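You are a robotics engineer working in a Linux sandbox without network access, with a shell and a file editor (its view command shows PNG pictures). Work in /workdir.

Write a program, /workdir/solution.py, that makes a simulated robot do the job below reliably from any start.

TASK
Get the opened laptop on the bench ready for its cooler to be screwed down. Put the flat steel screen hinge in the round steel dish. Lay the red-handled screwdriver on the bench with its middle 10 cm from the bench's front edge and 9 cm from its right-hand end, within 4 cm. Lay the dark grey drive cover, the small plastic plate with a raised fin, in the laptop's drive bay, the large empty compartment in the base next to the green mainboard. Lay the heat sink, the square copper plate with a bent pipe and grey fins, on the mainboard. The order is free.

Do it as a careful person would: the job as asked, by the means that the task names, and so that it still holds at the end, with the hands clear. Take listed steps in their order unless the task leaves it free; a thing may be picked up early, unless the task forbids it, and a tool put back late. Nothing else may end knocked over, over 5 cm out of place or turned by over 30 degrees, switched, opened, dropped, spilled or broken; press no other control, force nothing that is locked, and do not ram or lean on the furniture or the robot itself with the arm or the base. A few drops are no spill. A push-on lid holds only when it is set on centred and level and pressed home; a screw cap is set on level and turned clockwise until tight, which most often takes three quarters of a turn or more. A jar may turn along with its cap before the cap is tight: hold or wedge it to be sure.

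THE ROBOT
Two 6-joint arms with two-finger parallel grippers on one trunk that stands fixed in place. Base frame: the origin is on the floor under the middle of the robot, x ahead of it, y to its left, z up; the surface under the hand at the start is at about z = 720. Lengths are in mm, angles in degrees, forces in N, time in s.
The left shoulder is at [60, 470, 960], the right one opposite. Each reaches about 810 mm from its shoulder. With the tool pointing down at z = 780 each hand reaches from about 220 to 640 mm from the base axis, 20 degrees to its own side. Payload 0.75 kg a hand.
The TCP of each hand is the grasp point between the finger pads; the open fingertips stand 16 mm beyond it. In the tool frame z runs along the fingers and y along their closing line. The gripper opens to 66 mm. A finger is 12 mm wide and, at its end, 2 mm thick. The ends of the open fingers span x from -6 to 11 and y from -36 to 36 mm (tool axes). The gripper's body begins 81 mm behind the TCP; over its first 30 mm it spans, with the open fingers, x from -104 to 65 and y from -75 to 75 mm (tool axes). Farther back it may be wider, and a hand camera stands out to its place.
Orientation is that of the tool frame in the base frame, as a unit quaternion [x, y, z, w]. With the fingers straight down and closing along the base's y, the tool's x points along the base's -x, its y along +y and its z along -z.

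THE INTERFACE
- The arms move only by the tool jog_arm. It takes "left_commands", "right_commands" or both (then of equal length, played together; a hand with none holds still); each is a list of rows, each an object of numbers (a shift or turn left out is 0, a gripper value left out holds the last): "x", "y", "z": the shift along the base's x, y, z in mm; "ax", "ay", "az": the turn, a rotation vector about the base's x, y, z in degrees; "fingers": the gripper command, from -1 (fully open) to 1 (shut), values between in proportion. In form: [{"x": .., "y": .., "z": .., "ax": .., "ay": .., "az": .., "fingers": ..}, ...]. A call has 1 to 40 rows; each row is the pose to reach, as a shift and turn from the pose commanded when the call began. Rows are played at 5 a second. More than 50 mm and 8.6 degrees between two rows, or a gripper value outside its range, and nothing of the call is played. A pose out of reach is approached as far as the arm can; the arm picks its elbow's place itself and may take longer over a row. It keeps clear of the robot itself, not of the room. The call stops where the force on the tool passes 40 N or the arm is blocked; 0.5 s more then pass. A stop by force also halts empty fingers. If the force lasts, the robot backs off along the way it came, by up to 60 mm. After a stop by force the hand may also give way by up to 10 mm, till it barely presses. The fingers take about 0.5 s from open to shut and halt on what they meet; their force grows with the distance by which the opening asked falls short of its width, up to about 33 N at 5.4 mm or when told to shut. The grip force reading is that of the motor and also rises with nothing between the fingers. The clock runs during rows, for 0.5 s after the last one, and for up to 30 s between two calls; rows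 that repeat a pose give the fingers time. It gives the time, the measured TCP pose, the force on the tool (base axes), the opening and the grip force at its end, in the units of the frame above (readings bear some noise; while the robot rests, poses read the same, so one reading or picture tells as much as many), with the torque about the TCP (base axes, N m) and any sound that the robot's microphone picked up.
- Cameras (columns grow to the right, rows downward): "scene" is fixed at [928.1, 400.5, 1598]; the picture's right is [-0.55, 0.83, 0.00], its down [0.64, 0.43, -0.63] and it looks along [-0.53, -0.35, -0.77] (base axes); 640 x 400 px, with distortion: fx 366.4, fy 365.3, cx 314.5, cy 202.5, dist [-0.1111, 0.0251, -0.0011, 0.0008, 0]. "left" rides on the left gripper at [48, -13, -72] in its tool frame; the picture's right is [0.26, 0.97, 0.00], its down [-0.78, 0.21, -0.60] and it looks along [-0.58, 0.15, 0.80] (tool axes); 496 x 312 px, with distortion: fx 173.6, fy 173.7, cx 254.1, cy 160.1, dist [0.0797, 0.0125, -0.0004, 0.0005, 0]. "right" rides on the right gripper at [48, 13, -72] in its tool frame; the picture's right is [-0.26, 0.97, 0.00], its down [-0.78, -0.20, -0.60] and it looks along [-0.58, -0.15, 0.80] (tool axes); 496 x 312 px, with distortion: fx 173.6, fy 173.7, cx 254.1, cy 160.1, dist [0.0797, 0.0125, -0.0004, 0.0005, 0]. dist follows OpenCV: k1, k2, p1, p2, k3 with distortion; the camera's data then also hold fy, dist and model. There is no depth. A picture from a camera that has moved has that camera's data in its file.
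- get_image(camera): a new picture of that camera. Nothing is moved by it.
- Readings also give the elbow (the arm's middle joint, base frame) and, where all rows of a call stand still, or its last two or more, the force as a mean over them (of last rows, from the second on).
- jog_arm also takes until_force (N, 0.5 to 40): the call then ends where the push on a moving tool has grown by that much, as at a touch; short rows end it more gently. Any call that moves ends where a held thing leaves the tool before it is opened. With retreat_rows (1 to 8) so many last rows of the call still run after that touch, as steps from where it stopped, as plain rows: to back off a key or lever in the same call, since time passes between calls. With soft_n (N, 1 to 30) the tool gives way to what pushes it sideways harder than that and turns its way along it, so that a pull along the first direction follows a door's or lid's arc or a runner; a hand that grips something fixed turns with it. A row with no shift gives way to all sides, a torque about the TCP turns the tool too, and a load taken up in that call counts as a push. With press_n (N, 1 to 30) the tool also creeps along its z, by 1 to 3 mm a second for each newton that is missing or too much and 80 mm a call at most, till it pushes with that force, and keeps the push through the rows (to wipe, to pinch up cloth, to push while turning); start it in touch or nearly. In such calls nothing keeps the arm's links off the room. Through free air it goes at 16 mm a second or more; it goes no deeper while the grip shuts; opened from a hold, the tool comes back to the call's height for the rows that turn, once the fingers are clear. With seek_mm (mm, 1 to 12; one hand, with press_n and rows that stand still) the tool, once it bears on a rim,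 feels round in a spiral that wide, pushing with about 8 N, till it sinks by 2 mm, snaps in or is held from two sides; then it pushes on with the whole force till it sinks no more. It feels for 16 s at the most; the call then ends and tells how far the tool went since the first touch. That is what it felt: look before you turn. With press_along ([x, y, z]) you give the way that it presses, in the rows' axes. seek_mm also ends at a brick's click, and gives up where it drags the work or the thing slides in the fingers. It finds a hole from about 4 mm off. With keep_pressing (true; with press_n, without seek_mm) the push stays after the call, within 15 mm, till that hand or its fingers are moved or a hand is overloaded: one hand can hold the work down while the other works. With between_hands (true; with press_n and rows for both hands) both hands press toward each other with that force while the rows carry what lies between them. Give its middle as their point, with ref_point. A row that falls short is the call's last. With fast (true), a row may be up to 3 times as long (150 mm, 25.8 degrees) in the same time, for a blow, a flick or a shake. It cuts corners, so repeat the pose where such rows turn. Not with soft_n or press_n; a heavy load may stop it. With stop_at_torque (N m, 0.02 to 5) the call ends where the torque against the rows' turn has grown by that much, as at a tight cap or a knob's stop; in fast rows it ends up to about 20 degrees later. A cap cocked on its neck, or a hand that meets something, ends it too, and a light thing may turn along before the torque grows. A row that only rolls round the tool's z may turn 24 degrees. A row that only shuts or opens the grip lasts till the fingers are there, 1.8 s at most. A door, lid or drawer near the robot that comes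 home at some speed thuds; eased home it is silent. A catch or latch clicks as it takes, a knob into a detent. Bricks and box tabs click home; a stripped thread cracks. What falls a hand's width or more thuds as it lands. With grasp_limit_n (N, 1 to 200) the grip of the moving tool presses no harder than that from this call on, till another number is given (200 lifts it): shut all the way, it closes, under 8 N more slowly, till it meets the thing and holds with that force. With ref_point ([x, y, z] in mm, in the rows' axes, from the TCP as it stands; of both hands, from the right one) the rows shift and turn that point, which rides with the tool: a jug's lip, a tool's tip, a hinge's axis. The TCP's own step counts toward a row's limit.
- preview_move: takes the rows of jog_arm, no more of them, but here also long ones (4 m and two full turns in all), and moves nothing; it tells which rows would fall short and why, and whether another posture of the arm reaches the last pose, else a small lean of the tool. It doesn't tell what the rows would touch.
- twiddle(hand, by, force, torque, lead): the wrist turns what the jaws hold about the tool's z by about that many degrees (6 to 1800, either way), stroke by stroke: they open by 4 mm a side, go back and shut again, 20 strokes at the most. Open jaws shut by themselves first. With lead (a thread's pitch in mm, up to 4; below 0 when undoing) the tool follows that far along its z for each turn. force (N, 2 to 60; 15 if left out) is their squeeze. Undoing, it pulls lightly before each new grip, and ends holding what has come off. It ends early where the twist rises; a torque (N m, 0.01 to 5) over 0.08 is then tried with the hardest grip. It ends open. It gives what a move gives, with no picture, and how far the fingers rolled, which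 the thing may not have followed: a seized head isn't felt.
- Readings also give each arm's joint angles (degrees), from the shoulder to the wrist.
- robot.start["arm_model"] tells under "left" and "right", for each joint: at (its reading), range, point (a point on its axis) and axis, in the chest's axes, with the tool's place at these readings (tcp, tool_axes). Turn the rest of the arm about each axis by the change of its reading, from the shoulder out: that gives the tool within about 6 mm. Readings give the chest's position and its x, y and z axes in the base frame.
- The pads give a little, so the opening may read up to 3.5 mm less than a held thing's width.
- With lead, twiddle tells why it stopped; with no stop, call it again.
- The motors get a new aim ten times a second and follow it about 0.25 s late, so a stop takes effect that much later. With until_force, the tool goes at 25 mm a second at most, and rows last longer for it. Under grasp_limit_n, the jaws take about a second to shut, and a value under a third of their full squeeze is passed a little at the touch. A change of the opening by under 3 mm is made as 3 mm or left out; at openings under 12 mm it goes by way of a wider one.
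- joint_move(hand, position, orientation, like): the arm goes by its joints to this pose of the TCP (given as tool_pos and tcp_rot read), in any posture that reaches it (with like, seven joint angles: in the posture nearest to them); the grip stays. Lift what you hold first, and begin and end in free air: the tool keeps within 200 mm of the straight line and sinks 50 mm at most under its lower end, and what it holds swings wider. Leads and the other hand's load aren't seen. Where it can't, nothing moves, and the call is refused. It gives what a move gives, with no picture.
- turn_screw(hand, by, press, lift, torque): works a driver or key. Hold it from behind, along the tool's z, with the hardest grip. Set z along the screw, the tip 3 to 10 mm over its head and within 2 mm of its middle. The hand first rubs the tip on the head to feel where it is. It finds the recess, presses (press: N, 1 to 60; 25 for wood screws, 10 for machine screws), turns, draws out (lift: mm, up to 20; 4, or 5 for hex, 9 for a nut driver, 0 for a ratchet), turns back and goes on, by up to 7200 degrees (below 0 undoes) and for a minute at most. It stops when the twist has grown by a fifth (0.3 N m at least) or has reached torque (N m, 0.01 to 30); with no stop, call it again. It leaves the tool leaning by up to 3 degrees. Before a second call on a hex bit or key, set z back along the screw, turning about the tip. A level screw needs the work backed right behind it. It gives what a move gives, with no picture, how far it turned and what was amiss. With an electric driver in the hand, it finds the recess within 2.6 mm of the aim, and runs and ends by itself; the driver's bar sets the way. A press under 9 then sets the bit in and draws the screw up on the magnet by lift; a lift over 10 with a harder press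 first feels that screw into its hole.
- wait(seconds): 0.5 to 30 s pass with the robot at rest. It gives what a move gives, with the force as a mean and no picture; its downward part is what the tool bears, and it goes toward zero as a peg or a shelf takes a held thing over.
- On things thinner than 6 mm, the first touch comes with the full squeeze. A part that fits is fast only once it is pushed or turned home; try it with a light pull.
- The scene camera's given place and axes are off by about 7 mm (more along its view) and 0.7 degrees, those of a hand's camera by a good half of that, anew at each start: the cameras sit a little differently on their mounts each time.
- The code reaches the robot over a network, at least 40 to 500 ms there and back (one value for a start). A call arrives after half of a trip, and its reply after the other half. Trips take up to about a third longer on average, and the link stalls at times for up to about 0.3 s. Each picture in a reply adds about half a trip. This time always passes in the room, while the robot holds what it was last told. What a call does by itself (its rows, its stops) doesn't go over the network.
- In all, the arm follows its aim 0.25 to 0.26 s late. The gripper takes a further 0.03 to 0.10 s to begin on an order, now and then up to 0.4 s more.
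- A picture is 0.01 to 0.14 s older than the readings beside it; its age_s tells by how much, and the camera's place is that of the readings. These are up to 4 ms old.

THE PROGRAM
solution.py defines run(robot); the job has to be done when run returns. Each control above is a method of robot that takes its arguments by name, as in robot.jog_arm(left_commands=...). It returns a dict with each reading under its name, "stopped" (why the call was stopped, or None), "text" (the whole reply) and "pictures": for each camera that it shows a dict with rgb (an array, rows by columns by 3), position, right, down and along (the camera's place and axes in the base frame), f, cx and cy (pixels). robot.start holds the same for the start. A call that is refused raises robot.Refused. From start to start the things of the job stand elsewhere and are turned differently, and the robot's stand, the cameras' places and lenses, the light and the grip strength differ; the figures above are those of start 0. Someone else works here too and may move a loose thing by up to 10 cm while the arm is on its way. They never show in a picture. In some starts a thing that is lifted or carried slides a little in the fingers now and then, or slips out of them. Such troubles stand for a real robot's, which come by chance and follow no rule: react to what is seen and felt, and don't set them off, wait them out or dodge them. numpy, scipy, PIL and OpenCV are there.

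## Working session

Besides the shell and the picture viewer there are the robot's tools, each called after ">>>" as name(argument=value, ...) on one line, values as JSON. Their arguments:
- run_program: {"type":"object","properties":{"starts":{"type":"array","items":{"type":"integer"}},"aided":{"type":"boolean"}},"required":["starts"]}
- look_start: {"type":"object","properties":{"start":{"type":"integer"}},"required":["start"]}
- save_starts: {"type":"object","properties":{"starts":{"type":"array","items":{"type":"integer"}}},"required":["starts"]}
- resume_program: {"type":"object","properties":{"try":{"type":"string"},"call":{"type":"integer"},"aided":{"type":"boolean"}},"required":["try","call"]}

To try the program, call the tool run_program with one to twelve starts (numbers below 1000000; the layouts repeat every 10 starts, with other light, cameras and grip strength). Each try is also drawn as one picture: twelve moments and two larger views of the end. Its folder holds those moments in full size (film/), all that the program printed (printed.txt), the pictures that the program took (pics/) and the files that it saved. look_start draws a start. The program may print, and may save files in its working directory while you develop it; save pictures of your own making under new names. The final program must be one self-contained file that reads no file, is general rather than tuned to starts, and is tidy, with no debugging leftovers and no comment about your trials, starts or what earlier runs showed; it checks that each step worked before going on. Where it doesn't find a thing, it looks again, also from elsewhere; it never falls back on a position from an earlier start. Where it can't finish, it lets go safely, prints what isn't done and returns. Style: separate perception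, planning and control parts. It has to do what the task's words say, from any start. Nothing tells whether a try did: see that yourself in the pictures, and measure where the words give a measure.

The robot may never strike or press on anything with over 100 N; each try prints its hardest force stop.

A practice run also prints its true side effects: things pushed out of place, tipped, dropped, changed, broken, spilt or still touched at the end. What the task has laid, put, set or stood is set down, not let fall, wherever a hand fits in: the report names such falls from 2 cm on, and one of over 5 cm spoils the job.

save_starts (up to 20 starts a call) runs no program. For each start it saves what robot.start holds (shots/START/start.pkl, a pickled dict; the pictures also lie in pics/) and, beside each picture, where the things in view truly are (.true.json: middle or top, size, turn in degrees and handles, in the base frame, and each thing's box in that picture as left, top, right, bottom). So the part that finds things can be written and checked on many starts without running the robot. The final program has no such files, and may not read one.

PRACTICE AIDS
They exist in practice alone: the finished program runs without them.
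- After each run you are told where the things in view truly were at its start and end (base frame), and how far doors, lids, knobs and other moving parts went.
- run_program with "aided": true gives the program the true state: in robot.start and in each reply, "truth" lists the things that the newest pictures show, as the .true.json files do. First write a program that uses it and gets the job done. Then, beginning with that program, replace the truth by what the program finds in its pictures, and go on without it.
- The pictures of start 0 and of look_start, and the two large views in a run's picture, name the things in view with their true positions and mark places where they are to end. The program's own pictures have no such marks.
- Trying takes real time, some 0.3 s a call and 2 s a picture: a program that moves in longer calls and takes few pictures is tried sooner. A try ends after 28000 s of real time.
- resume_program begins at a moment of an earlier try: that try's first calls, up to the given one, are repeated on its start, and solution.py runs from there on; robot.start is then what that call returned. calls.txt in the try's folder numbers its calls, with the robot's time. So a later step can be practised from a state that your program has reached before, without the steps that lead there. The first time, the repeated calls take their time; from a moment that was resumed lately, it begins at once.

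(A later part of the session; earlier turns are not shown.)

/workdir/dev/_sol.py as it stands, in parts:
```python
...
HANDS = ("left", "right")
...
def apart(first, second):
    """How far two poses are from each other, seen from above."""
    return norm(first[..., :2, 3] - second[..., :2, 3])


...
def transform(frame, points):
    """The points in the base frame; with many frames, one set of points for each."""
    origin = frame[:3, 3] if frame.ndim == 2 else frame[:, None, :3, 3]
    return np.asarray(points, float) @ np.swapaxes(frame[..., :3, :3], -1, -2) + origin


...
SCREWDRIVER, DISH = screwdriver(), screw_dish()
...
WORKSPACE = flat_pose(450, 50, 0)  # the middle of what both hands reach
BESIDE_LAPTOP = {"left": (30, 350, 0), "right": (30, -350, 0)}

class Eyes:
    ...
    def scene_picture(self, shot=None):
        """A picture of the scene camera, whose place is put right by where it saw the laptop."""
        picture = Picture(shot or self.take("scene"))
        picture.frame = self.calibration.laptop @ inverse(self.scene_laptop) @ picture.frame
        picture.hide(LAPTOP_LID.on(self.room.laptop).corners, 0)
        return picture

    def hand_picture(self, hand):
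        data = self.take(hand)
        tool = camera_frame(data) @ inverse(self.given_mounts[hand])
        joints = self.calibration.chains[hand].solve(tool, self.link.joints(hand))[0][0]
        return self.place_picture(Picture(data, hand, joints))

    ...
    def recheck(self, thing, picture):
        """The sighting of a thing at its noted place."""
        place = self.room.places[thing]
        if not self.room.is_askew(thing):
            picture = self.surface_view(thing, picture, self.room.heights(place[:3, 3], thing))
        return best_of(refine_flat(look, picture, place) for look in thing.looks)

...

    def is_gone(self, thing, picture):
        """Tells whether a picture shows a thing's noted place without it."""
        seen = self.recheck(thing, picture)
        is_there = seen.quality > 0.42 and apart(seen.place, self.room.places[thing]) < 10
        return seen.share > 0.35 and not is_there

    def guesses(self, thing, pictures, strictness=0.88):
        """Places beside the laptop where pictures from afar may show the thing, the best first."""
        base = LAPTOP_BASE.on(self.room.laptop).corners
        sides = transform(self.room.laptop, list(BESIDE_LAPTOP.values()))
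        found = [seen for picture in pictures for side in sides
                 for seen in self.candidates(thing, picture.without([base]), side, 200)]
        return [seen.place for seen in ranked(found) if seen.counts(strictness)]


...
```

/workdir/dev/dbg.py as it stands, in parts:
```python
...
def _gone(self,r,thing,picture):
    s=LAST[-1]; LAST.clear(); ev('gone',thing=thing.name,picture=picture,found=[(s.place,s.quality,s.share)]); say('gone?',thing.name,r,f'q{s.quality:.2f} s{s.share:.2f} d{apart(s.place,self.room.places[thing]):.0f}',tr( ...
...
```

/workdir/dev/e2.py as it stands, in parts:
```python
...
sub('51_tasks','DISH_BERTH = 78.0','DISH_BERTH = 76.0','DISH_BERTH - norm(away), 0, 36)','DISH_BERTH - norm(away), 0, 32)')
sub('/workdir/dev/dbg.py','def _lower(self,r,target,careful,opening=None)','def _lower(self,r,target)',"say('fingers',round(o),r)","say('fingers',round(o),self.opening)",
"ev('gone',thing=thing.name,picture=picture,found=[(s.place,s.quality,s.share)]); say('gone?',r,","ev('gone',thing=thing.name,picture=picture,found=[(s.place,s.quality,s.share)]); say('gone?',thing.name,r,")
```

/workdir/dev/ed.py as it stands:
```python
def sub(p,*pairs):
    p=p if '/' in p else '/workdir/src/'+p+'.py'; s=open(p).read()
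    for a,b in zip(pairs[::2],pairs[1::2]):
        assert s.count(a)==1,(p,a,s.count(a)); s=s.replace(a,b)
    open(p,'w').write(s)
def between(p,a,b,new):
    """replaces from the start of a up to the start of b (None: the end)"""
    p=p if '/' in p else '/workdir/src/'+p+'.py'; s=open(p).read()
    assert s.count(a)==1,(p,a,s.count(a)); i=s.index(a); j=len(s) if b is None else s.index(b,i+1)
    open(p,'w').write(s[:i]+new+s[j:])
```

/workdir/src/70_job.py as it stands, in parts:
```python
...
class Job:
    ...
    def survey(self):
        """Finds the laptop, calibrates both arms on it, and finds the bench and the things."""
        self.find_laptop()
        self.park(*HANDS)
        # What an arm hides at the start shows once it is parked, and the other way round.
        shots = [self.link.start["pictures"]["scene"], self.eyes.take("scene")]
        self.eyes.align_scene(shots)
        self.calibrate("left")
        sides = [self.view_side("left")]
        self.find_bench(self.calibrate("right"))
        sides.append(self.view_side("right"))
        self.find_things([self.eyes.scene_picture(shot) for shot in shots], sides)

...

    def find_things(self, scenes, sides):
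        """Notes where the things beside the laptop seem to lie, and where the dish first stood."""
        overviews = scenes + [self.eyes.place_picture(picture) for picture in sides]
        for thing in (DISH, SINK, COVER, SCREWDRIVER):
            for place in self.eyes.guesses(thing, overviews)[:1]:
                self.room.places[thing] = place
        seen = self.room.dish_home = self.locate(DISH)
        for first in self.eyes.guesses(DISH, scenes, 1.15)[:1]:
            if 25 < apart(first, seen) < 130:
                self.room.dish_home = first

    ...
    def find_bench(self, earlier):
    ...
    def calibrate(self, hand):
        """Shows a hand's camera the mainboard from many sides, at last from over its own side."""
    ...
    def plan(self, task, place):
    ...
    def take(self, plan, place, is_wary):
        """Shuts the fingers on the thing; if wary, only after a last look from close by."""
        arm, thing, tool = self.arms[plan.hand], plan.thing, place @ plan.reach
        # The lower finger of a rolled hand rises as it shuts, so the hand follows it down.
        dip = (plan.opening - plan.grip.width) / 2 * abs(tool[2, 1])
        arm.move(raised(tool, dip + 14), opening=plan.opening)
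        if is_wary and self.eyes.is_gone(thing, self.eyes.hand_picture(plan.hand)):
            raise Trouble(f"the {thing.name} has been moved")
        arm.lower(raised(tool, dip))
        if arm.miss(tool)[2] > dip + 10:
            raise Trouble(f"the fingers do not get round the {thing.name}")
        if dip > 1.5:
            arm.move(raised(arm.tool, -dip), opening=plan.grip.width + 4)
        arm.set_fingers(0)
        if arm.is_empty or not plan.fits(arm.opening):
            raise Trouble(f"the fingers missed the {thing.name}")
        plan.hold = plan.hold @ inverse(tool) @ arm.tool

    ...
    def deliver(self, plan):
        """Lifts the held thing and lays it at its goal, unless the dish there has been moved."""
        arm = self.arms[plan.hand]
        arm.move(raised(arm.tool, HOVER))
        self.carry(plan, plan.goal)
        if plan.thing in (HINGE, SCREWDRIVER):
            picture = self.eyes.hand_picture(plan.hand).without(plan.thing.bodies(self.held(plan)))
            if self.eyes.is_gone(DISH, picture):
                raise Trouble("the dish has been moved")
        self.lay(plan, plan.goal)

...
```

```bash
cd /workdir/dev; cat t106.py; cat dbg.py; cat q.sh; cat ed.py; ls ../runs | tail -5
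```

```text
# sensitivity of the low look
from lib import *
rng=np.random.default_rng(0); R={}
for f in sorted(glob.glob('/workdir/runs/030*/log.pkl')):
    LOG,EV=pickle.load(open(f,'rb')); E=None
    for e in EV:
        if e['kind']!='gone': continue
        if E is None: E,_=eyes_at(LOG,e['pic'])
        set_state(E,LOG,e['pic']-1); th=THINGS[e['thing']]; p=evpic(LOG,e); true=e['found'][0][0]
        if th is DISH and LOG[e['pic']-1][p.hand+'_gripper_width']<20: key='dish(held)'
        else: key=th.name
        for d in (0,4,7,10,15,25,50,90):
            for k in range(3 if d else 1):
                a=rng.uniform(0,7); E.room.places[th]=shifted(true,(d*np.cos(a),d*np.sin(a),0)); s=E.recheck(th,p)
                R.setdefault((key,d),[]).append((s.quality,s.share,apart(s.place,E.room.places[th])))
for q0,d0,s0 in ((0.42,10,0.35),(0.5,6,0.35),(0.5,6,0.15)):
    print(q0,d0,s0)
    for key in sorted({k for k,_ in R}):
        print('  ',key,[(d,round(float(np.mean([s>s0 and not(q>q0 and a<d0) for q,s,a in v])),2)) for (k,d),v in R.items() if k==key])


# ---- dev only
import pickle, time, traceback
np.set_printoptions(suppress=True, precision=1, linewidth=200)
LOG=[]; EV=[]; TRUTH={}; JOB=[]; VERBOSE=False
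TN={'hinge':'steel screen hinge','drive cover':'grey drive cover','heat sink':'copper heat sink','screwdriver':'red screwdriver','dish':'screw dish'}
class Proxy:
    def __init__(s,r): s._r=r; s.start=r.start; LOG.append(dict(r.start))
    def __getattr__(s,name):
        f=getattr(s._r,name)
        if not callable(f) or isinstance(f,type): return f
        def g(**kw):
            if JOB: LOG[-1]['state']=snapshot(JOB[0])
            rep=f(**kw); d=dict(rep); d['call']=(name,kw); LOG.append(d)
            for t in d.get('truth') or []: TRUTH[t['name']]=(len(LOG)-1,t)
            return rep
        return g
def snapshot(j):
    c=j.eyes.calibration; r=j.room
    return copy.deepcopy(dict(errors=c.errors,mounts=c.mounts,claptop=c.laptop,scene=j.eyes.scene_laptop,laptop=r.laptop,bench=r.bench,home=r.dish_home,
        places={t.name:p for t,p in r.places.items()},lead={h:a.lead for h,a in j.arms.items()},parked=j.parked,command={h:a.command for h,a in j.arms.items()},
        readings={k:v for k,v in j.link.readings.items() if k not in ('pictures','truth','text','arm_model')}))
def restore(j,s):
    c=j.eyes.calibration; r=j.room
    c.errors,c.mounts,c.laptop,j.eyes.scene_laptop,r.laptop,r.bench=(s[k] for k in ('errors','mounts','claptop','scene','laptop','bench'))
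    r.places={t:s['places'][t.name] for t in (HINGE,COVER,SINK,SCREWDRIVER,DISH) if t.name in s['places']}
    for h in HANDS: j.arms[h].lead=s['lead'][h]; j.planners[h].field_of_view=j.eyes.field_of_view(h)
    r.dish_home=s.get('home'); j.parked=s['parked']; j.link.readings=s['readings']
    for h,a in j.arms.items(): a.command=s['command'][h] if 'command' in s else a.readings+a.lead-a.sag_and_play(a.readings)[0]
def tr(thing):
    i,t=TRUTH.get(TN[thing.name],(None,None))
    if t is None: return ''
    return f" T{'' if i==len(LOG)-1 else '(old)'} {np.array(t['centre'])} y{t['yaw']+(90 if thing is HINGE else 0):.0f} t{t['tilt']} z{t['foot_top_z'][0]}"
SAID=[]
def say(*a): SAID.append(' '.join(map(str,(f'[{len(LOG)-1}]',*a))))
_print=print
def print(*a): say('PRINT',*a); _print(*a)
def fp(p): return 'None' if p is None else f'{p[:3,3]} y{yaw_of(p):.0f} t{tilt_of(p):.0f}'
def ev(kind,**k):
    if 'picture' in k:
        p=k.pop('picture'); k.update(frame=p.frame,hand=p.hand,joints=p.joints,pic=p.index,clear=np.packbits(p.clear>0.5))
    EV.append(dict(kind=kind,call=len(LOG)-1,**k))
def wrap_method(cls,name,after):
    f=getattr(cls,name)
    def g(self,*a,**k):
        r=f(self,*a,**k); after(self,r,*a,**k); return r
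    setattr(cls,name,g)
wrap_method(Job,'__init__',lambda self,r,*a: JOB.append(self))
def _hp(self,r,*a): r.index=len(LOG)-1
wrap_method(Eyes,'hand_picture',_hp); wrap_method(Eyes,'scene_picture',_hp)
LAST=[]
wrap_method(Eyes,'candidates',lambda self,r,*a: LAST.extend(r))
wrap_method(Eyes,'recheck',lambda self,r,*a: LAST.append(r))
def _cand(self,thing,picture,centre,reach,place,word):
    best=[s for s in LAST if place is not None and s.place is place][:1]; rest=sorted([s for s in LAST if place is None or apart(s.place,place)>10 or abs(yaw_of(inverse(s.place)@place))>20],key=lambda s:-s.score); LAST.clear()
    ev('cand',thing=thing.name,picture=picture,centre=centre,reach=reach,found=[(s.place,s.quality,s.share) for s in best+rest],result=place,laptop=self.room.laptop,places={t.name:p for t,p in self.room.places.items()})
    say(word,thing.name,(fp(place)+f' q{best[0].quality:.2f} s{best[0].share:.2f}') if best else 'NONE',f'next q{rest[0].quality:.2f} s{rest[0].share:.2f}' if rest else '',tr(thing))
wrap_method(Eyes,'find',lambda self,r,thing,picture,centre,reach=130: _cand(self,thing,picture,centre,reach,r,'find'))
wrap_method(Eyes,'guesses',lambda self,r,thing,picture,*a: _cand(self,thing,picture[-1],None,0,r[0] if r else None,'guess'))
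def _askew(r,thing,pictures,centre,reach,coarse):
    for n,p in enumerate(pictures): ev('askew',thing=thing.name,picture=p,n=n+1,centre=centre,reach=reach,coarse=coarse,look=r and thing.looks.index(r.look),found=[(r.place,r.quality,r.share)] if r else [])
    say('askew',thing.name,reach,(fp(r.place)+f' q{r.quality:.2f} s{r.share:.2f} look{thing.looks.index(r.look)}') if r else 'NONE',tr(thing))
wrap_method(Eyes,'askew_sighting',lambda self,r,*a: _askew(r,*a))
def _gone(self,r,thing,picture):
    s=LAST[-1]; LAST.clear(); ev('gone',thing=thing.name,picture=picture,found=[(s.place,s.quality,s.share)]); say('gone?',thing.name,r,f'q{s.quality:.2f} s{s.share:.2f} d{apart(s.place,self.room.places[thing]):.0f}',tr(thing))
wrap_method(Eyes,'is_gone',_gone)
def _fb(self,r,pictures,others):
    for p in pictures: ev('bench',picture=p,laptop=self.room.laptop)
    T={t['name']:t for t in LOG[0].get('truth') or []}
    c=self.calibration
    say('bench',len(pictures),r and fp(self.room.bench),'laptop',fp(self.room.laptop),'T',T and T['opened laptop']['centre'],[(c.mount(h)-c.given_mounts[h])[:3,3] for h in HANDS],[c.errors[h][6:9] for h in HANDS])
wrap_method(Eyes,'find_bench',_fb)
def _cal(self,r,pictures):
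    if not r: say('no board',pictures[-1].hand,len(pictures))
wrap_method(Eyes,'calibrate',_cal)
def _plan(self,r,task,place):
    z=r.hold[:3,2]; say('plan',task.thing.name,r.hand,f'w{r.grip.width}',f'cost {r.cost:.1f} lean {np.degrees(np.arcsin(-r.reach[2,0])):.0f} roll {np.degrees(np.arcsin(r.reach[2,1])):.0f} goal',fp(inverse(self.room.laptop)@r.goal))
    self.thing=task.thing; self.hand=r.hand
wrap_method(Job,'plan',_plan)
def note(self,what,plan,target):
    a=self.arms[plan.hand]; miss=a.miss(target)
    say(what,f'open {a.opening} miss {miss} f {self.link.readings[plan.hand+"_contact_force"]}'); ev(what,thing=plan.thing.name,opening=a.opening,laptop=self.room.laptop,miss=miss)
def _lower(self,r,target): say('lowered',f'open {self.opening} miss {self.miss(target)} f {self.link.readings[self.hand+"_contact_force"]}')
wrap_method(Arm,'lower',_lower)
wrap_method(Arm,'set_fingers',lambda self,r,o: say('fingers',round(o),self.opening))
wrap_method(Job,'drag',lambda self,r,plan: note(self,'dragged',plan,plan.goal@plan.hold))
_follow=Arm.follow
def follow(self,path,*a,**k):
    q0=self.joints; l0=self.lead
    try: _follow(self,path,*a,**k)
    finally:
        if VERBOSE: say('  f',self.hand[0],'aim',transform(self.chain.forward(path[-1]),FINGERTIP),'miss',self.miss(self.chain.forward(path[-1])),'f',self.link.readings[self.hand+'_contact_force'])
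        ev('follow',hand=self.hand,q0=q0,lead=l0,path=path,q1=self.joints,force=self.link.readings[self.hand+'_contact_force'])
Arm.follow=follow
_run=run
def run(robot):
    t0=time.process_time()
    try: _run(Proxy(robot))
    except Exception: traceback.print_exc(); print(traceback.format_exc())
    finally:
        print('calls',len(LOG),'pics',sum('pictures' in d and bool(d['pictures']) for d in LOG),'cpu',round(time.process_time()-t0))
        pickle.dump((LOG,EV),open('log.pkl','wb')); open('dbg.txt','w').write('\n'.join(SAID)+'\n')
#!/bin/bash
# short report of a run: q.sh 030
for d in /workdir/runs/$1_*; do echo "== $(basename $d)"; grep "PRINT\|gone? [a-z ]* True\|NONE" $d/dbg.txt | cut -c1-${2:-130}; done
def sub(p,*pairs):
    p=p if '/' in p else '/workdir/src/'+p+'.py'; s=open(p).read()
    for a,b in zip(pairs[::2],pairs[1::2]):
        assert s.count(a)==1,(p,a,s.count(a)); s=s.replace(a,b)
    open(p,'w').write(s)
def between(p,a,b,new):
    """replaces from the start of a up to the start of b (None: the end)"""
    p=p if '/' in p else '/workdir/src/'+p+'.py'; s=open(p).read()
    assert s.count(a)==1,(p,a,s.count(a)); i=s.index(a); j=len(s) if b is None else s.index(b,i+1)
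    open(p,'w').write(s[:i]+new+s[j:])
030_start152
030_start153
030_start157
030_start160
030_start164
```

```bash
cd /workdir/src; cat 30_picture.py 31_board.py 32_outline.py
```

```text
# ======================================================================================
# Perception: pictures
# ======================================================================================

def camera_frame(data):
    frame = pose(data["position"])
    axes = np.transpose([data["right"], data["down"], data["along"]])
    frame[:3, :3] = Rotation.from_matrix(axes).as_matrix()
    return frame


def white_balanced(rgb):
    """The picture without the colour cast that its nearly grey pixels share."""
    rgb = np.asarray(rgb, np.float32)
    casts = (rgb + 1) / (rgb + 1).mean(2, keepdims=True)
    grey = (np.abs(casts - 1).max(2) < 0.2) & (rgb.min(2) > 50) & (rgb.max(2) < 245)
    cast = np.median(np.vstack([casts[grey], np.ones((1, 3), np.float32)]), axis=0)
    return np.minimum(rgb / cast, 255 / cast.max())


class Picture:
    """One picture with its camera's place, which the calibration may put right."""

    def __init__(self, data, hand=None, joints=None):
        self.rgb = white_balanced(data["rgb"])
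        self.focal = np.array([data["f"], data.get("fy", data["f"])])
        self.centre = np.array([data["cx"], data["cy"]])
        self.dist = np.array(data.get("dist", np.zeros(5)), float)
        self.frame = camera_frame(data)
        self.hand, self.joints = hand, joints
        self.clear = np.ones(self.rgb.shape[:2], np.float32)
        red, green, blue = np.moveaxis(self.rgb, -1, 0)
        light = np.log(self.rgb.mean(2) + 15)
        redness = 6 * (red - green) / (red + green + 30)
        darkness = 2.5 * (np.percentile(light, 80) - light)
        blueness = cv2.GaussianBlur(25 * (blue - red) / (blue + red + 30), (0, 0), 0.7)
        self.tints = np.dstack([redness, darkness, blueness]).astype(np.float32)

    def lens(self, local):
        """The pixels of points given in the camera's own axes."""
        depth = np.maximum(local[..., 2], 1.0)
        x, y = local[..., 0] / depth, local[..., 1] / depth
        k1, k2, p1, p2, k3 = self.dist
        r2 = np.minimum(x * x + y * y, 3.0)
        gain = 1 + r2 * (k1 + r2 * (k2 + r2 * k3))
        u = x * gain + 2 * p1 * x * y + p2 * (r2 + 2 * x * x)
        v = y * gain + p1 * (r2 + 2 * y * y) + 2 * p2 * x * y
        return np.stack([u, v], -1) * self.focal + self.centre

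    def project(self, points):
        return self.lens((points - self.frame[:3, 3]) @ self.frame[:3, :3])

    def hide(self, body, margin=2):
        """Marks what a convex body in the base frame covers as not in view."""
        local = transform(inverse(self.frame), body)
        ahead, behind = local[local[:, 2] >= 5, None], local[local[:, 2] < 5]
        cuts = ahead + (behind - ahead) * (ahead[..., 2:] - 5) / (ahead[..., 2:] - behind[:, 2:])
        local = np.vstack([ahead[:, 0], cuts.reshape(-1, 3)])
        if len(local) < 3:
            return
        corners = local[convex_order(local[:, :2] / local[:, 2:])]
        rim = np.linspace(corners, np.roll(corners, -1, 0), 30, axis=1).reshape(-1, 3)
        pixels = np.clip(self.lens(rim), -30000, 30000).round().astype(np.int32)
        cv2.fillPoly(self.clear, [pixels], 0)
        cv2.polylines(self.clear, [pixels], True, 0, 2 * margin)

    def without(self, bodies):
        """A copy in which these bodies are hidden, too."""
        picture = copy.copy(self)
        picture.clear = self.clear.copy()
        for body in bodies:
            picture.hide(body)
        return picture

    def read(self, image, pixels):
        """The image's values at these pixels; zero beyond its border."""
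        grid = pixels.reshape(-1, pixels.shape[-2], 2).astype(np.float32)
        values = cv2.remap(image, grid, None, cv2.INTER_LINEAR)
        return values.reshape(pixels.shape[:-1] + image.shape[2:])

    def sample(self, points, image=None):
        """The colours at these points in space, and whether they are in view."""
        pixels = self.project(points)
        seen = self.read(self.clear, pixels) > 0.99
        return self.read(self.rgb if image is None else image, pixels), seen

    def sharpness(self, points):
        """Pixels per mm on a level surface at these points."""
        depth = np.maximum((points - self.frame[:3, 3]) @ self.frame[:3, 2], 1.0)
        return self.focal[0] * np.sqrt(np.abs(self.frame[2, 3] - points[..., 2]) / depth ** 3)


class Drawing:
    """A square top view that is drawn in mm about its middle."""

    def __init__(self, half, step, channels=()):
        self.step, self.middle = step, int(half / step)
        self.image = np.zeros((2 * self.middle + 1,) * 2 + channels, np.uint8)

    def polygon(self, outline, colour):
        pixels = (np.asarray(outline)[:, 1::-1] / self.step + self.middle) * 16
        cv2.fillPoly(self.image, [pixels.round().astype(np.int32)], colour, shift=4)

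    def box(self, x, y, size_x, size_y, colour):
        self.polygon(rectangle(x, y, size_x, size_y), colour)

    def disc(self, x, y, radius, colour):
        self.polygon(circle(radius) + (x, y), colour)


def ramp(values, low, high):
    return np.clip((values - low) / (high - low), 0, 1).astype(np.float32)


def greenness(rgb):
    red, green, blue = np.moveaxis(rgb, -1, 0)
    return ramp((green - red) / (green + 15), 0.05, 0.18) * ramp(blue / (green + 1), 0.3, 0.45)


def peak(scores):
    """The row and column of the highest score, finer than a pixel, or None at the border."""
    row, column = np.unravel_index(np.argmax(scores), scores.shape)
    if not (0 < row < scores.shape[0] - 1 and 0 < column < scores.shape[1] - 1):
        return None
    lines = scores[row - 1:row + 2, column], scores[row, column - 1:column + 2]
    return np.add((row, column), [(a - c) / (2 * (a - 2 * b + c) - 1e-9) for a, b, c in lines])


# ======================================================================================
# Perception: the mainboard as a reference, and the arms' calibration
# ======================================================================================

def draw_board(step):
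    green, dark, copper, steel = (60, 150, 95), (50, 50, 55), (225, 175, 130), (220, 225, 230)
    drawing = Drawing(180, step, (3,))
    drawing.image[:] = 30
    drawing.polygon(BOARD_OUTLINE, green)
    drawing.box(*STEEL_STRIP, (150, 150, 140))
    drawing.polygon(SOCKET_OUTLINE, steel)
    drawing.box(*SOCKET_WINDOW, green)
    drawing.box(-113, -155.5, 16, 15, (200, 150, 110))
    for x, y, _, size_x, size_y in DARK_PATCHES:
        drawing.box(x, y, size_x, size_y, dark)
    for spots, outer, inner, rim, core in ((COPPER_RINGS, 4.5, 1.5, copper, dark),
                                           (SCREW_BOSSES, 4, 1.3, (170, 165, 145), dark),
                                           (SOCKET_HOLES, 4.8, 2.2, steel, green)):
        for x, y, _ in spots:
            drawing.disc(x, y, outer, rim)
            drawing.disc(x, y, inner, core)
    return drawing


class BoardFinder:
    """Finds the mainboard by its green shape and then by its chips, rings and holes."""

    COARSE = 3.0

    def __init__(self):
        drawing = draw_board(0.25)
        self.image = cv2.GaussianBlur(drawing.image.astype(np.float32), (0, 0), 3)
        self.marks = np.vstack([DARK_PATCHES[:, :3], COPPER_RINGS, SCREW_BOSSES, SOCKET_HOLES,
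                                [SOCKET_WINDOW[:2] + (0.6,)]]) + (0, 0, BOARD_Z)
        rounds = len(self.marks) - len(DARK_PATCHES) - 1
        sizes = np.r_[DARK_PATCHES[:, 3:].max(1), np.full(rounds, 9), max(SOCKET_WINDOW[2:])]
        self.patches = [self.colours(plane_grid(pose(mark), size / 2 + 3, size / 2 + 3, 1))
                        for mark, size in zip(self.marks, sizes)]

    def colours(self, points):
        """What the bare laptop looks like at these points of its own frame."""
        pixels = (points[..., 1::-1] + 180) * 4
        return cv2.remap(self.image, pixels.astype(np.float32), None, cv2.INTER_LINEAR)

    def outline_match(self, picture, guess, reach, turns):
        """The laptop's pose at which the board's shape covers the most green, and that share."""
        board = guess @ pose((0, 0, BOARD_Z))
        grid = plane_grid(board, 180 + reach, 180 + reach, self.COARSE)
        colours, seen = picture.sample(grid)
        evidence = (2 * greenness(colours) - 1) * seen
        best = (-np.inf, guess)
        for turn in turns:
            local = plane_grid(pose(turn=(0, 0, -turn)), 180, 180, self.COARSE)
            green = greenness(self.colours(local))
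            shape = green - 0.5 * (cv2.dilate(green, np.ones((9, 9))) - green)
            scores = cv2.matchTemplate(evidence.astype(np.float32), shape, cv2.TM_CCORR)
            spot = np.unravel_index(np.argmax(scores), scores.shape)
            shift = (np.array(spot) - (np.array(scores.shape) - 1) / 2) * self.COARSE
            if scores.max() / green.sum() > best[0]:
                best = (scores.max() / green.sum(), guess @ flat_pose(*shift, turn, 0))
        return best[1], best[0]

    def landmarks(self, picture, laptop, reach):
        """The indices and pixels of the landmarks that show near their expected places."""
        found, pixels = [], []
        for index, (mark, patch) in enumerate(zip(self.marks, self.patches)):
            frame = laptop @ pose(mark)
            half = len(patch) // 2 + reach
            colours, seen = picture.sample(plane_grid(frame, half, half, 1))
            if picture.sharpness(frame[:3, 3]) < 0.4 or not seen[reach:-reach, reach:-reach].all():
                continue
            scores = cv2.matchTemplate(colours, patch, cv2.TM_CCOEFF_NORMED)
            spot = peak(scores)
            if spot is not None and scores.max() > 0.6:
                found.append(index)
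                pixels.append(picture.project(transform(frame, [*(spot - reach), 0])))
        return np.array(found, int), np.reshape(pixels, (-1, 2))

    def measure(self, picture, laptop):
        """Points of the laptop's frame and their pixels, or None where too little shows."""
        for coarse in (False, True):
            guess = laptop
            if coarse:
                guess = self.outline_match(picture, laptop, 90, np.arange(-12, 13, 3))[0]
            for reach in (9, 6, 3):
                found, pixels = self.landmarks(picture, guess, reach)
                if len(found) < 6:
                    break
                guess, misses = self.fit(picture, guess, self.marks[found], pixels)
            else:
                good = misses < 1.2
                if good.sum() >= 7 and good.mean() > 0.7:
                    return self.marks[found[good]], pixels[good]
        return None

    @staticmethod
    def fit(picture, laptop, points, pixels):
        """Where the laptop seems to lie, if the camera's place is taken as it is."""
        def moved(change):
            return picture.frame @ pose(change[:3], change[3:]) @ inverse(picture.frame) @ laptop

        def misses(change):
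            return picture.project(transform(moved(change), points)) - pixels

        def residuals(change):
            return np.r_[misses(change).ravel(), change[:3] / 40, change[3:] / 10]

        change = np.zeros(6)
        for scale in (4.0, 0.7):
            change = least_squares(residuals, change, loss="cauchy", f_scale=scale, max_nfev=20).x
        return moved(change), norm(misses(change))


# ======================================================================================
# Perception: things by their outlines
# ======================================================================================

UNSEEN = 0.15  # the contrast that a search takes for granted where an outline is not in view


class Outline:
    """Points on a thing's outline as seen from the eye, in its own frame; thin parts weigh less."""

    def __init__(self, thing, eye, spacing):
        view = self.view_axes(eye, thing.corners.mean(0))

        def flat(points):
            local = (points - eye) @ view
            return local[:, :2] / local[:, 2:]

        rows = []
        for parts, overlap in ((thing.parts, False), (thing.window, True)):
            hulls = [part.corners[convex_order(flat(part.corners))] for part in parts]
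            for hull, part in zip(hulls, parts):
                points, normals = self.along_edges(hull, eye, spacing)
                shown = np.ones(len(points), bool)
                for other in hulls:
                    if other is not hull:
                        shown &= inside(flat(other), flat(points + 0.8 * normals)) == overlap
                depth = -np.einsum("pck,pk->pc", part.corners - points[:, None], normals).min(1) / 2
                tints, weights = np.tile(part.tint, (len(points), 1)), np.clip(depth / 6, 0.3, 1)
                rows.append(np.c_[points, normals, tints, depth, weights * part.weight][shown])
        rows = np.vstack(rows)
        self.points, self.normals, self.tints, self.depth = np.hsplit(rows[:, :-1], [3, 6, -1])
        self.weights = rows[:, -1]
        self.thing, self.spacing, self.distance = thing, spacing, norm(eye)

    @property
    def full_weight(self):
        """What the whole outline should weigh; seen edge-on, a thing shows only a share of it."""
        return max(self.weights.sum(), 0.8 * weight_from_above(self.thing) / self.spacing)

    @staticmethod
    def view_axes(eye, middle):
        along = (middle - eye) / norm(middle - eye)
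        right = np.cross(np.eye(3)[np.argmin(np.abs(along))], along)
        right /= norm(right)
        return np.transpose([right, np.cross(along, right), along])

    @staticmethod
    def along_edges(hull, eye, spacing):
        """Evenly spread points on a closed line, and their outward normals across the view."""
        edges = np.roll(hull, -1, 0) - hull
        normals = np.cross(edges, hull - eye)
        lengths = norm(normals) / norm(hull - eye)
        marks = np.arange(spacing / 2, lengths.sum(), spacing)
        edge = np.searchsorted(np.cumsum(lengths), marks)
        share = 1 - (np.cumsum(lengths)[edge] - marks) / lengths[edge]
        points = hull[edge] + share[:, None] * edges[edge]
        return points, normals[edge] / norm(normals[edge])[:, None]

    def inner(self, gap):
        return self.points - np.minimum(gap, self.depth) * self.normals

    def contrast(self, picture, places, gap):
        """For each pose, the sum of the contrasts across the outline and the points in view."""
        gap = max(gap, 1.1 * self.distance / picture.focal[0])
        (inner, inner_seen), (outer, outer_seen) = (
            picture.sample(transform(places, side), picture.tints)
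            for side in (self.inner(gap), self.points + gap * self.normals))
        seen = (inner_seen & outer_seen) * self.weights
        return (tint_contrast(inner, outer, self.tints.T) * seen).sum(-1), seen.sum(-1)


@cache
def weight_from_above(thing):
    return Outline(thing, np.array([0, 0, 400.0]), 1.0).weights.sum()


def tint_contrast(inner, outer, tint):
    """How well the colours on both sides of an outline bear out a tint: up to 1."""
    tint = Tint(*np.float32(tint))
    redder, darker, bluer = np.moveaxis(inner - outer, -1, 0)
    steps = [np.where(weight != 0, weight * step, -0.5)
             for weight, step in zip(tint, (redder, darker, -darker, bluer))]
    redness, darkness, blueness = np.moveaxis(inner, -1, 0)
    # Glare makes red and yellow things pale.
    glare = np.maximum(-darkness, 0)
    within = ((redness + glare > tint.least_red) & (redness < tint.most_red)
              & (darkness > tint.lightest) & (darkness < tint.darkest)
              & (blueness > tint.least_blue) & (blueness - 1.5 * glare < tint.most_blue))
    return np.where(within, np.tanh(np.max(steps, 0)), -0.2)


def inside(polygon, points):
    """Which points lie in an anticlockwise convex polygon."""
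    edges, offsets = np.roll(polygon, -1, 0) - polygon, points[:, None] - polygon
    return (edges[:, 0] * offsets[..., 1] > edges[:, 1] * offsets[..., 0]).all(1)


@dataclass
class Sighting:
    """A pose, the mean contrast along its outline there, and the share of that which is in view."""
    look: Thing
    place: np.ndarray
    quality: float
    share: float

    @property
    def score(self):
        return self.quality * self.share + 0.3 * (1 - self.share)

    def counts(self, strictness=1.0):
        return self.score > strictness * 0.52 and self.share > min(strictness, 1) ** 4 * 0.6


def ranked(sightings):
    return sorted(sightings, key=lambda seen: -seen.score)


def best_of(sightings):
    return max(sightings, key=lambda seen: seen.score, default=None)


def refine(thing, pictures, place, spread, spacing=2.5, pull=0.002):
    """The best pose near the given one; spread is the doubt along and about the thing's axes."""
    def match(places, guess, gap):
        outlines = [Outline(thing, transform(inverse(guess), picture.frame[:3, 3]), spacing)
                    for picture in pictures]
        sums, counts = np.sum([outline.contrast(picture, places, gap)
                               for outline, picture in zip(outlines, pictures)], 0)
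        total = sum(outline.full_weight for outline in outlines)
        return Sighting(thing, guess, sums / np.maximum(counts, 1), counts / total)

    random = np.random.default_rng(0)
    spread = np.asarray(spread, float)
    mean, shape, guess = np.zeros(6), np.eye(6), place
    for gap in spread[:3].max() * 0.62 ** np.arange(8):
        draws = mean + random.normal(size=(140, 6)) @ shape.T * (spread > 0)
        scores = match(place @ pose(*np.hsplit(draws * spread, 2)), guess, gap).score
        best = draws[np.argsort(pull * (draws ** 2).sum(1) - scores)[:14]]
        scatter = 0.8 * (best - mean).T @ (best - mean) / len(best)
        shape = np.linalg.cholesky(scatter + 0.15 * shape @ shape.T)
        mean = best.mean(0)
        guess = place @ pose(*np.split(mean * spread, 2))
    sighting = match(guess, guess, 1.0)
    if thing.face is not None:
        face = transform(guess, thing.face)
        sighting.quality -= np.mean([unevenness(picture, face) for picture in pictures])
    return sighting


def refine_flat(thing, picture, place):
    spread = (thing.grain, thing.grain, 0, 0, 0, 0 if thing.is_round else 4)
    return refine(thing, [picture], place, spread)


def refine_tilted(thing, pictures, place, doubt):
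    return refine(thing, pictures, place, doubt * np.array([5, 5, 7, 10, 10, 5]), 4 * doubt)


def unevenness(picture, grid):
    """The share of a grid's points that differ in tone from their neighbours, beyond a few."""
    tints, seen = picture.sample(grid, picture.tints)
    steps = [np.diff(np.where(seen, tints[..., 1], np.nan), axis=axis).ravel() for axis in (0, 1)]
    steps = np.abs(np.concatenate(steps))
    return max((steps > 0.35).sum() / (np.isfinite(steps).sum() + 1) - 0.1, 0)


def match_maps(thing, picture, area, turns):
    """For each turn of a thing, the contrast along its outline at each point of a level area."""
    step, gap = thing.grain, 1.3 * thing.grain
    margin = int(1.3 * norm(thing.corners).max() / step)
    rows, columns = area.shape[:2]
    middle = area.mean((0, 1))
    eye = picture.frame[:3, 3] - middle

    @cache
    def layer(height):
        halves = (np.array([rows, columns]) / 2 + margin) * step
        grid = plane_grid(raised(pose(middle), height), *halves, step)
        return grid, *picture.sample(grid, picture.tints)

    @cache
    def edges(height, tint, direction):
        grid, inner, inner_seen = layer(height)
        beside = grid + at_height(circle(2 * gap, 12)[direction], 0)
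        outer, outer_seen = picture.sample(beside, picture.tints)
        contrast = tint_contrast(inner, outer, tint)
        return np.where(inner_seen & outer_seen, contrast, UNSEEN).astype(np.float32)

    @cache
    def outline_from(*direction):
        return Outline(thing, np.multiply(direction, norm(eye) / norm(direction)), 2.2 * step)

    maps = np.zeros((len(turns), rows, columns), np.float32)
    for scores, turn in zip(maps, turns):
        outline = outline_from(*np.round(4 * eye @ turn[:3, :3] / norm(eye)))
        points, normals = transform(turn, outline.inner(gap)), transform(turn, outline.normals)
        heights = 20 * np.round(points[:, 2:] / 20)
        points += (heights - points[:, 2:]) * eye / eye[2]
        offsets = np.clip(np.round(points / step).astype(int) + margin, 0, 2 * margin)
        directions = np.round(np.arctan2(normals[:, 1], normals[:, 0]) * 6 / np.pi).astype(int) % 12
        marks = offsets, heights, outline.tints, directions, outline.weights
        for (row, column, _), (height,), tint, direction, weight in zip(
                *(values.tolist() for values in marks)):
            contrast = edges(height, tuple(tint), direction)
            cv2.scaleAdd(contrast[row:row + rows, column:column + columns], weight, scores, scores)
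        scores += UNSEEN * (outline.full_weight - outline.weights.sum())
        scores /= outline.full_weight
    return maps


def best_places(maps, points, turns, count):
    """The poses with the highest scores that differ in place or turn."""
    places = []
    while len(places) < count and maps.max() > 0.2:
        index, row, column = best = np.unravel_index(np.argmax(maps), maps.shape)
        places.append(shifted(turns[index], points(*best)))
        similar = norm(turn_of(turns @ turns[index].T)) < 40
        maps[similar, max(row - 10, 0):row + 11, max(column - 10, 0):column + 11] = -np.inf
    return places


def search_flat(thing, picture, area, allowed):
    """The likeliest poses of a thing that lies flat on the allowed points of the area."""
    turns = yaw_turns(360 if thing.is_round else 7.5)
    maps = np.where(allowed, match_maps(thing, picture, area, turns), -np.inf)
    return best_places(maps, lambda _, row, column: area[row, column], turns, 3)


def search_tilted(thing, pictures, area):
    """The likeliest poses, by all these views, of a thing that lies anyhow near the area."""
    rings = [circle(angle, angle // 4 + 1) for angle in range(0, thing.steepest, 22)]
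    tilts = pose(turn=at_height(np.vstack(rings), 0))
    turns = (tilts[:, None] @ yaw_turns(12)).reshape(-1, 4, 4)
    views = [match_maps(thing, picture, area, turns) for picture in pictures]
    promising = np.argsort(sum(maps.max((1, 2)) for maps in views))[-250:]
    turns = turns[promising]
    views = [(maps[promising], picture.frame[:3, 3] - area[0, 0])
             for maps, picture in zip(views, pictures)]

    def seen_on_area(maps, eye, rise):
        for axis, size in enumerate(area.shape[:2]):
            foot = eye[axis] / thing.grain
            indices = foot + (np.arange(size) - foot) * eye[2] / (eye[2] - rise)
            maps = maps.take(indices.round().astype(int), axis + 1, mode="clip")
        return maps

    best, rises = np.zeros_like(views[0][0]), np.zeros(views[0][0].shape, np.int8)
    lowest = area[0, 0, 2] + transform(turns, thing.corners)[..., 2].min(1)
    for rise in range(-16, 21, 4):
        scores = sum(seen_on_area(*view, rise) for view in views) / len(views)
        scores[lowest + rise < BENCH_Z - 8] = 0
        rises[scores > best] = rise
        best = np.maximum(best, scores)
    return best_places(best, lambda *index: area[index[1:]] + (0, 0, rises[index]), turns, 4)
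```

```bash
cd /workdir/src; cat 33_calib.py 34_bench.py
```

```text
# ======================================================================================
# Perception: the arms' calibration
# ======================================================================================

class Calibration:
    """The joints' offsets, the hand cameras' mounts and the laptop's pose that fit all views."""

    SPREAD = np.array([1.5, 0.8, 0.8, 3, 1.5, 3, 0.3, 0.3, 0.4, 0.4, 0.4, 0.4])
    LAPTOP_SPREAD = np.array([20, 20, 3.0])

    def __init__(self, chains, mounts, laptop):
        self.chains, self.given_mounts, self.mounts = chains, mounts, dict(mounts)
        self.errors = {hand: np.zeros(12) for hand in HANDS}
        self.laptop = laptop
        self.views = []

    def offsets(self, hand):
        return self.errors[hand][:6]

    def mount(self, hand, errors=None):
        errors = self.errors[hand] if errors is None else errors
        return pose(FINGERTIP + errors[6:9], errors[9:]) @ pose(-FINGERTIP) @ self.mounts[hand]

    def tool(self, hand, joints):
        return self.chains[hand].forward(joints + self.offsets(hand))

    def camera(self, hand, joints):
        return self.tool(hand, joints) @ self.mount(hand)

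    def see_fingers(self, hand, pictures):
        """Shifts the camera's mount so that the open fingers lie where these pictures show them."""
        view = copy.copy(pictures[0])
        view.frame, view.clear = self.given_mounts[hand], np.ones_like(view.clear)
        view.tints = np.float32(np.percentile([picture.tints for picture in pictures], 25, axis=0))
        fingers = [Part(finger, DARK) for finger in both_fingers(FINGER, FULL_OPENING)]
        outline = Outline(Thing("fingers", fingers), view.frame[:3, 3], 1.5)
        outline.weights = 1.0 * (outline.points[:, 2] > -20)
        shift = np.zeros(3)
        for step, count in ((1.5, 8), (0.5, 4), (0.2, 3)):
            shifts = shift + step * np.mgrid[(slice(-count, count + 1),) * 3].reshape(3, -1).T
            shift = shifts[np.argmax(outline.contrast(view, pose(shifts), step)[0])]
        self.mounts[hand] = shifted(view.frame, -shift)

    def add_view(self, picture, points, pixels):
        self.views.append((picture, points, pixels))
        self.refit()

    def refit(self):
        first = self.laptop

        def residuals(values):
            laptop = first @ flat_pose(*values[24:], 0)
            parts = [values / np.r_[self.SPREAD, self.SPREAD, self.LAPTOP_SPREAD]]
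            for hand, errors in zip(HANDS, values[:24].reshape(2, 12)):
                views = [view for view in self.views if view[0].hand == hand]
                if not views:
                    continue
                mount = self.mount(hand, errors)
                joints = np.array([picture.joints for picture, _, _ in views]) + errors[:6]
                into_camera = inverse(self.chains[hand].forward(joints) @ mount) @ laptop
                for (picture, points, pixels), frame in zip(views, into_camera):
                    parts.append((picture.lens(transform(frame, points)) - pixels).ravel())
            return np.concatenate(parts)

        start = np.r_[self.errors["left"], self.errors["right"], 0, 0, 0]
        values = least_squares(residuals, start, loss="soft_l1", f_scale=2, max_nfev=25).x
        self.errors = dict(zip(HANDS, values[:24].reshape(2, 12)))
        self.laptop = first @ flat_pose(*values[24:], 0)


# ======================================================================================
# Perception: the bench's edges
# ======================================================================================

def edge_evidence(picture, strip, half_depth, half_length):
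    """For each x of the strip: how clearly a plain surface begins there, and how much shows."""
    colours, seen = picture.sample(plane_grid(strip, half_depth + 14, half_length, 2))
    levels = np.log(colours + 15) * seen[..., None]
    levels, seen = (cv2.blur(np.float32(image), (11, 1)) for image in (levels, seen))
    rows = len(levels) - 14
    outer, inner, deeper, deepest = (levels[start:start + rows] for start in (5, 9, 11, 14))
    seen = np.min([seen[start:start + rows] for start in (5, 9, 14)], 0) > 0.99
    uneven = np.maximum(norm(deeper - inner), norm(deepest - deeper))
    return (np.tanh((norm(outer - inner) - 2 * uneven).clip(0) / 0.06) * seen).sum(1), seen.sum(1)


def find_edge(pictures, strip, half_depth, half_length, turns=(0,)):
    """A frame on the straight edge that all views show at one place of the bench's plane.

    Lines on the floor lie far below that plane, so each view shows them elsewhere.
    """
    best = (0.0, strip)
    for turn in turns:
        frame = strip @ pose(turn=(0, 0, turn))
        sums, counts = np.moveaxis(
            [edge_evidence(picture, frame, half_depth, half_length) for picture in pictures], 1, 0)
        scores = (sums.sum(0) - sums.max(0)) / (counts.sum(0) - counts.max(0) + 40)
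        scores = np.convolve(scores, [0.25, 0.5, 0.25], "same")
        if scores.max() > best[0]:
            best = (scores.max(), frame @ pose((2 * (np.argmax(scores) - len(scores) // 2), 0, 0)))
    return best[1], best[0]
```

```bash
cd /workdir/dev; sed -i 's/for q0,d0,s0 in .*/for q0,d0,s0 in ((0.5,6,0.15),(0.5,6,0.25),(0.5,10,0.25)):/' t106.py; time python3 t106.py; grep -h "gone? dish" ../runs/029*/dbg.txt ../runs/030*/dbg.txt | awk '{print $5,$6,$7}' | sort -k2 | head -20
```

```text
0.5 6 0.15
   dish [(0, 0.0), (4, 0.0), (7, 0.95), (10, 1.0), (15, 1.0), (25, 1.0), (50, 1.0), (90, 0.95)]
   dish(held) [(0, 0.0), (4, 0.0), (7, 1.0), (10, 0.94), (15, 0.92), (25, 0.94), (50, 0.89), (90, 0.81)]
   drive cover [(0, 0.0), (4, 0.0), (7, 1.0), (10, 0.89), (15, 0.83), (25, 1.0), (50, 1.0), (90, 0.94)]
   heat sink [(0, 0.0), (4, 0.0), (7, 1.0), (10, 1.0), (15, 1.0), (25, 1.0), (50, 0.94), (90, 0.67)]
   hinge [(0, 0.0), (4, 0.0), (7, 1.0), (10, 1.0), (15, 1.0), (25, 1.0), (50, 0.89), (90, 0.78)]
   screwdriver [(0, 0.0), (4, 0.0), (7, 0.89), (10, 1.0), (15, 1.0), (25, 0.93), (50, 0.67), (90, 0.48)]
0.5 6 0.25
   dish [(0, 0.0), (4, 0.0), (7, 0.95), (10, 1.0), (15, 1.0), (25, 1.0), (50, 1.0), (90, 0.9)]
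   dish(held) [(0, 0.0), (4, 0.0), (7, 0.75), (10, 0.72), (15, 0.72), (25, 0.86), (50, 0.83), (90, 0.61)]
   drive cover [(0, 0.0), (4, 0.0), (7, 1.0), (10, 0.89), (15, 0.83), (25, 1.0), (50, 1.0), (90, 0.72)]
   heat sink [(0, 0.0), (4, 0.0), (7, 1.0), (10, 1.0), (15, 1.0), (25, 1.0), (50, 0.83), (90, 0.67)]
   hinge [(0, 0.0), (4, 0.0), (7, 1.0), (10, 1.0), (15, 1.0), (25, 1.0), (50, 0.61), (90, 0.78)]
   screwdriver [(0, 0.0), (4, 0.0), (7, 0.89), (10, 1.0), (15, 1.0), (25, 0.93), (50, 0.59), (90, 0.3)]
0.5 10 0.25
   dish [(0, 0.0), (4, 0.0), (7, 0.0), (10, 0.29), (15, 1.0), (25, 1.0), (50, 1.0), (90, 0.9)]
   dish(held) [(0, 0.0), (4, 0.0), (7, 0.0), (10, 0.08), (15, 0.72), (25, 0.86), (50, 0.83), (90, 0.61)]
   drive cover [(0, 0.0), (4, 0.0), (7, 0.0), (10, 0.39), (15, 0.72), (25, 0.94), (50, 1.0), (90, 0.72)]
   heat sink [(0, 0.0), (4, 0.0), (7, 0.0), (10, 0.11), (15, 1.0), (25, 1.0), (50, 0.83), (90, 0.67)]
   hinge [(0, 0.0), (4, 0.0), (7, 0.06), (10, 0.39), (15, 1.0), (25, 1.0), (50, 0.61), (90, 0.78)]
   screwdriver [(0, 0.0), (4, 0.0), (7, 0.0), (10, 0.19), (15, 1.0), (25, 0.93), (50, 0.59), (90, 0.3)]
q0.78 s0.20 d3
q0.82 s0.21 d3
q0.77 s0.21 d5
q0.92 s0.40 d3
q0.88 s0.40 d4
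q0.87 s0.47 d2
q0.89 s0.48 d1
q0.86 s0.49 d2
q0.89 s0.51 d1
q0.76 s0.53 d1
q0.68 s0.54 d1
q0.83 s0.54 d1
q0.93 s0.54 d1
q0.83 s0.55 d0
q0.80 s0.55 d1
q0.69 s0.55 d2
q0.70 s0.57 d1
q0.75 s0.57 d2
q0.92 s0.60 d1
real	2m6.114s
user	2m4.712s
sys	0m1.364s
```

```bash
cd /workdir/dev; cp -r ../src ../src_v30; cat > e.py <<'EOF'
from ed import *
between('35_eyes','    def is_gone(','    def guesses(','''    def is_gone(self, thing, picture, slack):
        """Tells whether a picture shows that a thing is not within so many mm of its noted place."""
        seen = self.recheck(thing, picture)
        is_there = seen.quality > 0.5 and apart(seen.place, self.room.places[thing]) < slack
        return seen.share > 0.15 and not is_there

''')
sub('35_eyes','''        """Tells whether a picture shows that a thing is not within so many mm of its noted place."""''',
 '''        """Tells whether a picture shows that a thing is this far or more off its noted place."""''',
 '''BESIDE_LAPTOP = {"left": (30, 350, 0), "right": (30, -350, 0)}''','''BESIDE_LAPTOP = ((30, 350, 0), (30, -350, 0))''',
 'transform(self.room.laptop, list(BESIDE_LAPTOP.values()))','transform(self.room.laptop, BESIDE_LAPTOP)')
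between('70_job','        self.calibrate("left")\n','    def find_things(','''        left, right = (self.calibrate(hand) for hand in HANDS)
        self.find_bench(right)
        self.find_things([self.eyes.scene_picture(shot) for shot in shots], [left[-1], right[-1]])

''')
sub('70_job','self.eyes.is_gone(thing, self.eyes.hand_picture(plan.hand))','self.eyes.is_gone(thing, self.eyes.hand_picture(plan.hand), 6)',
 'self.eyes.is_gone(DISH, picture)','self.eyes.is_gone(DISH, picture, 10)')
sub('/workdir/dev/dbg.py','def _gone(self,r,thing,picture):','def _gone(self,r,thing,picture,slack):')
EOF
python3 e.py; python3 build.py dbg.py; sed -n '/def survey/,/def find_laptop/p' ../src/70_job.py; awk 'length>100' ../src/*.py
```

```text
    def survey(self):
        """Finds the laptop, calibrates both arms on it, and finds the bench and the things."""
        self.find_laptop()
        self.park(*HANDS)
        # What an arm hides at the start shows once it is parked, and the other way round.
        shots = [self.link.start["pictures"]["scene"], self.eyes.take("scene")]
        self.eyes.align_scene(shots)
        left, right = (self.calibrate(hand) for hand in HANDS)
        self.find_bench(right)
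        self.find_things([self.eyes.scene_picture(shot) for shot in shots], [left[-1], right[-1]])

    def find_things(self, scenes, sides):
        """Notes where the things beside the laptop seem to lie, and where the dish first stood."""
        overviews = scenes + [self.eyes.place_picture(picture) for picture in sides]
        for thing in (DISH, SINK, COVER, SCREWDRIVER):
            for place in self.eyes.guesses(thing, overviews)[:1]:
                self.room.places[thing] = place
        seen = self.room.dish_home = self.locate(DISH)
        for first in self.eyes.guesses(DISH, scenes, 1.15)[:1]:
            if 25 < apart(first, seen) < 130:
                self.room.dish_home = first

    def find_laptop(self):
```

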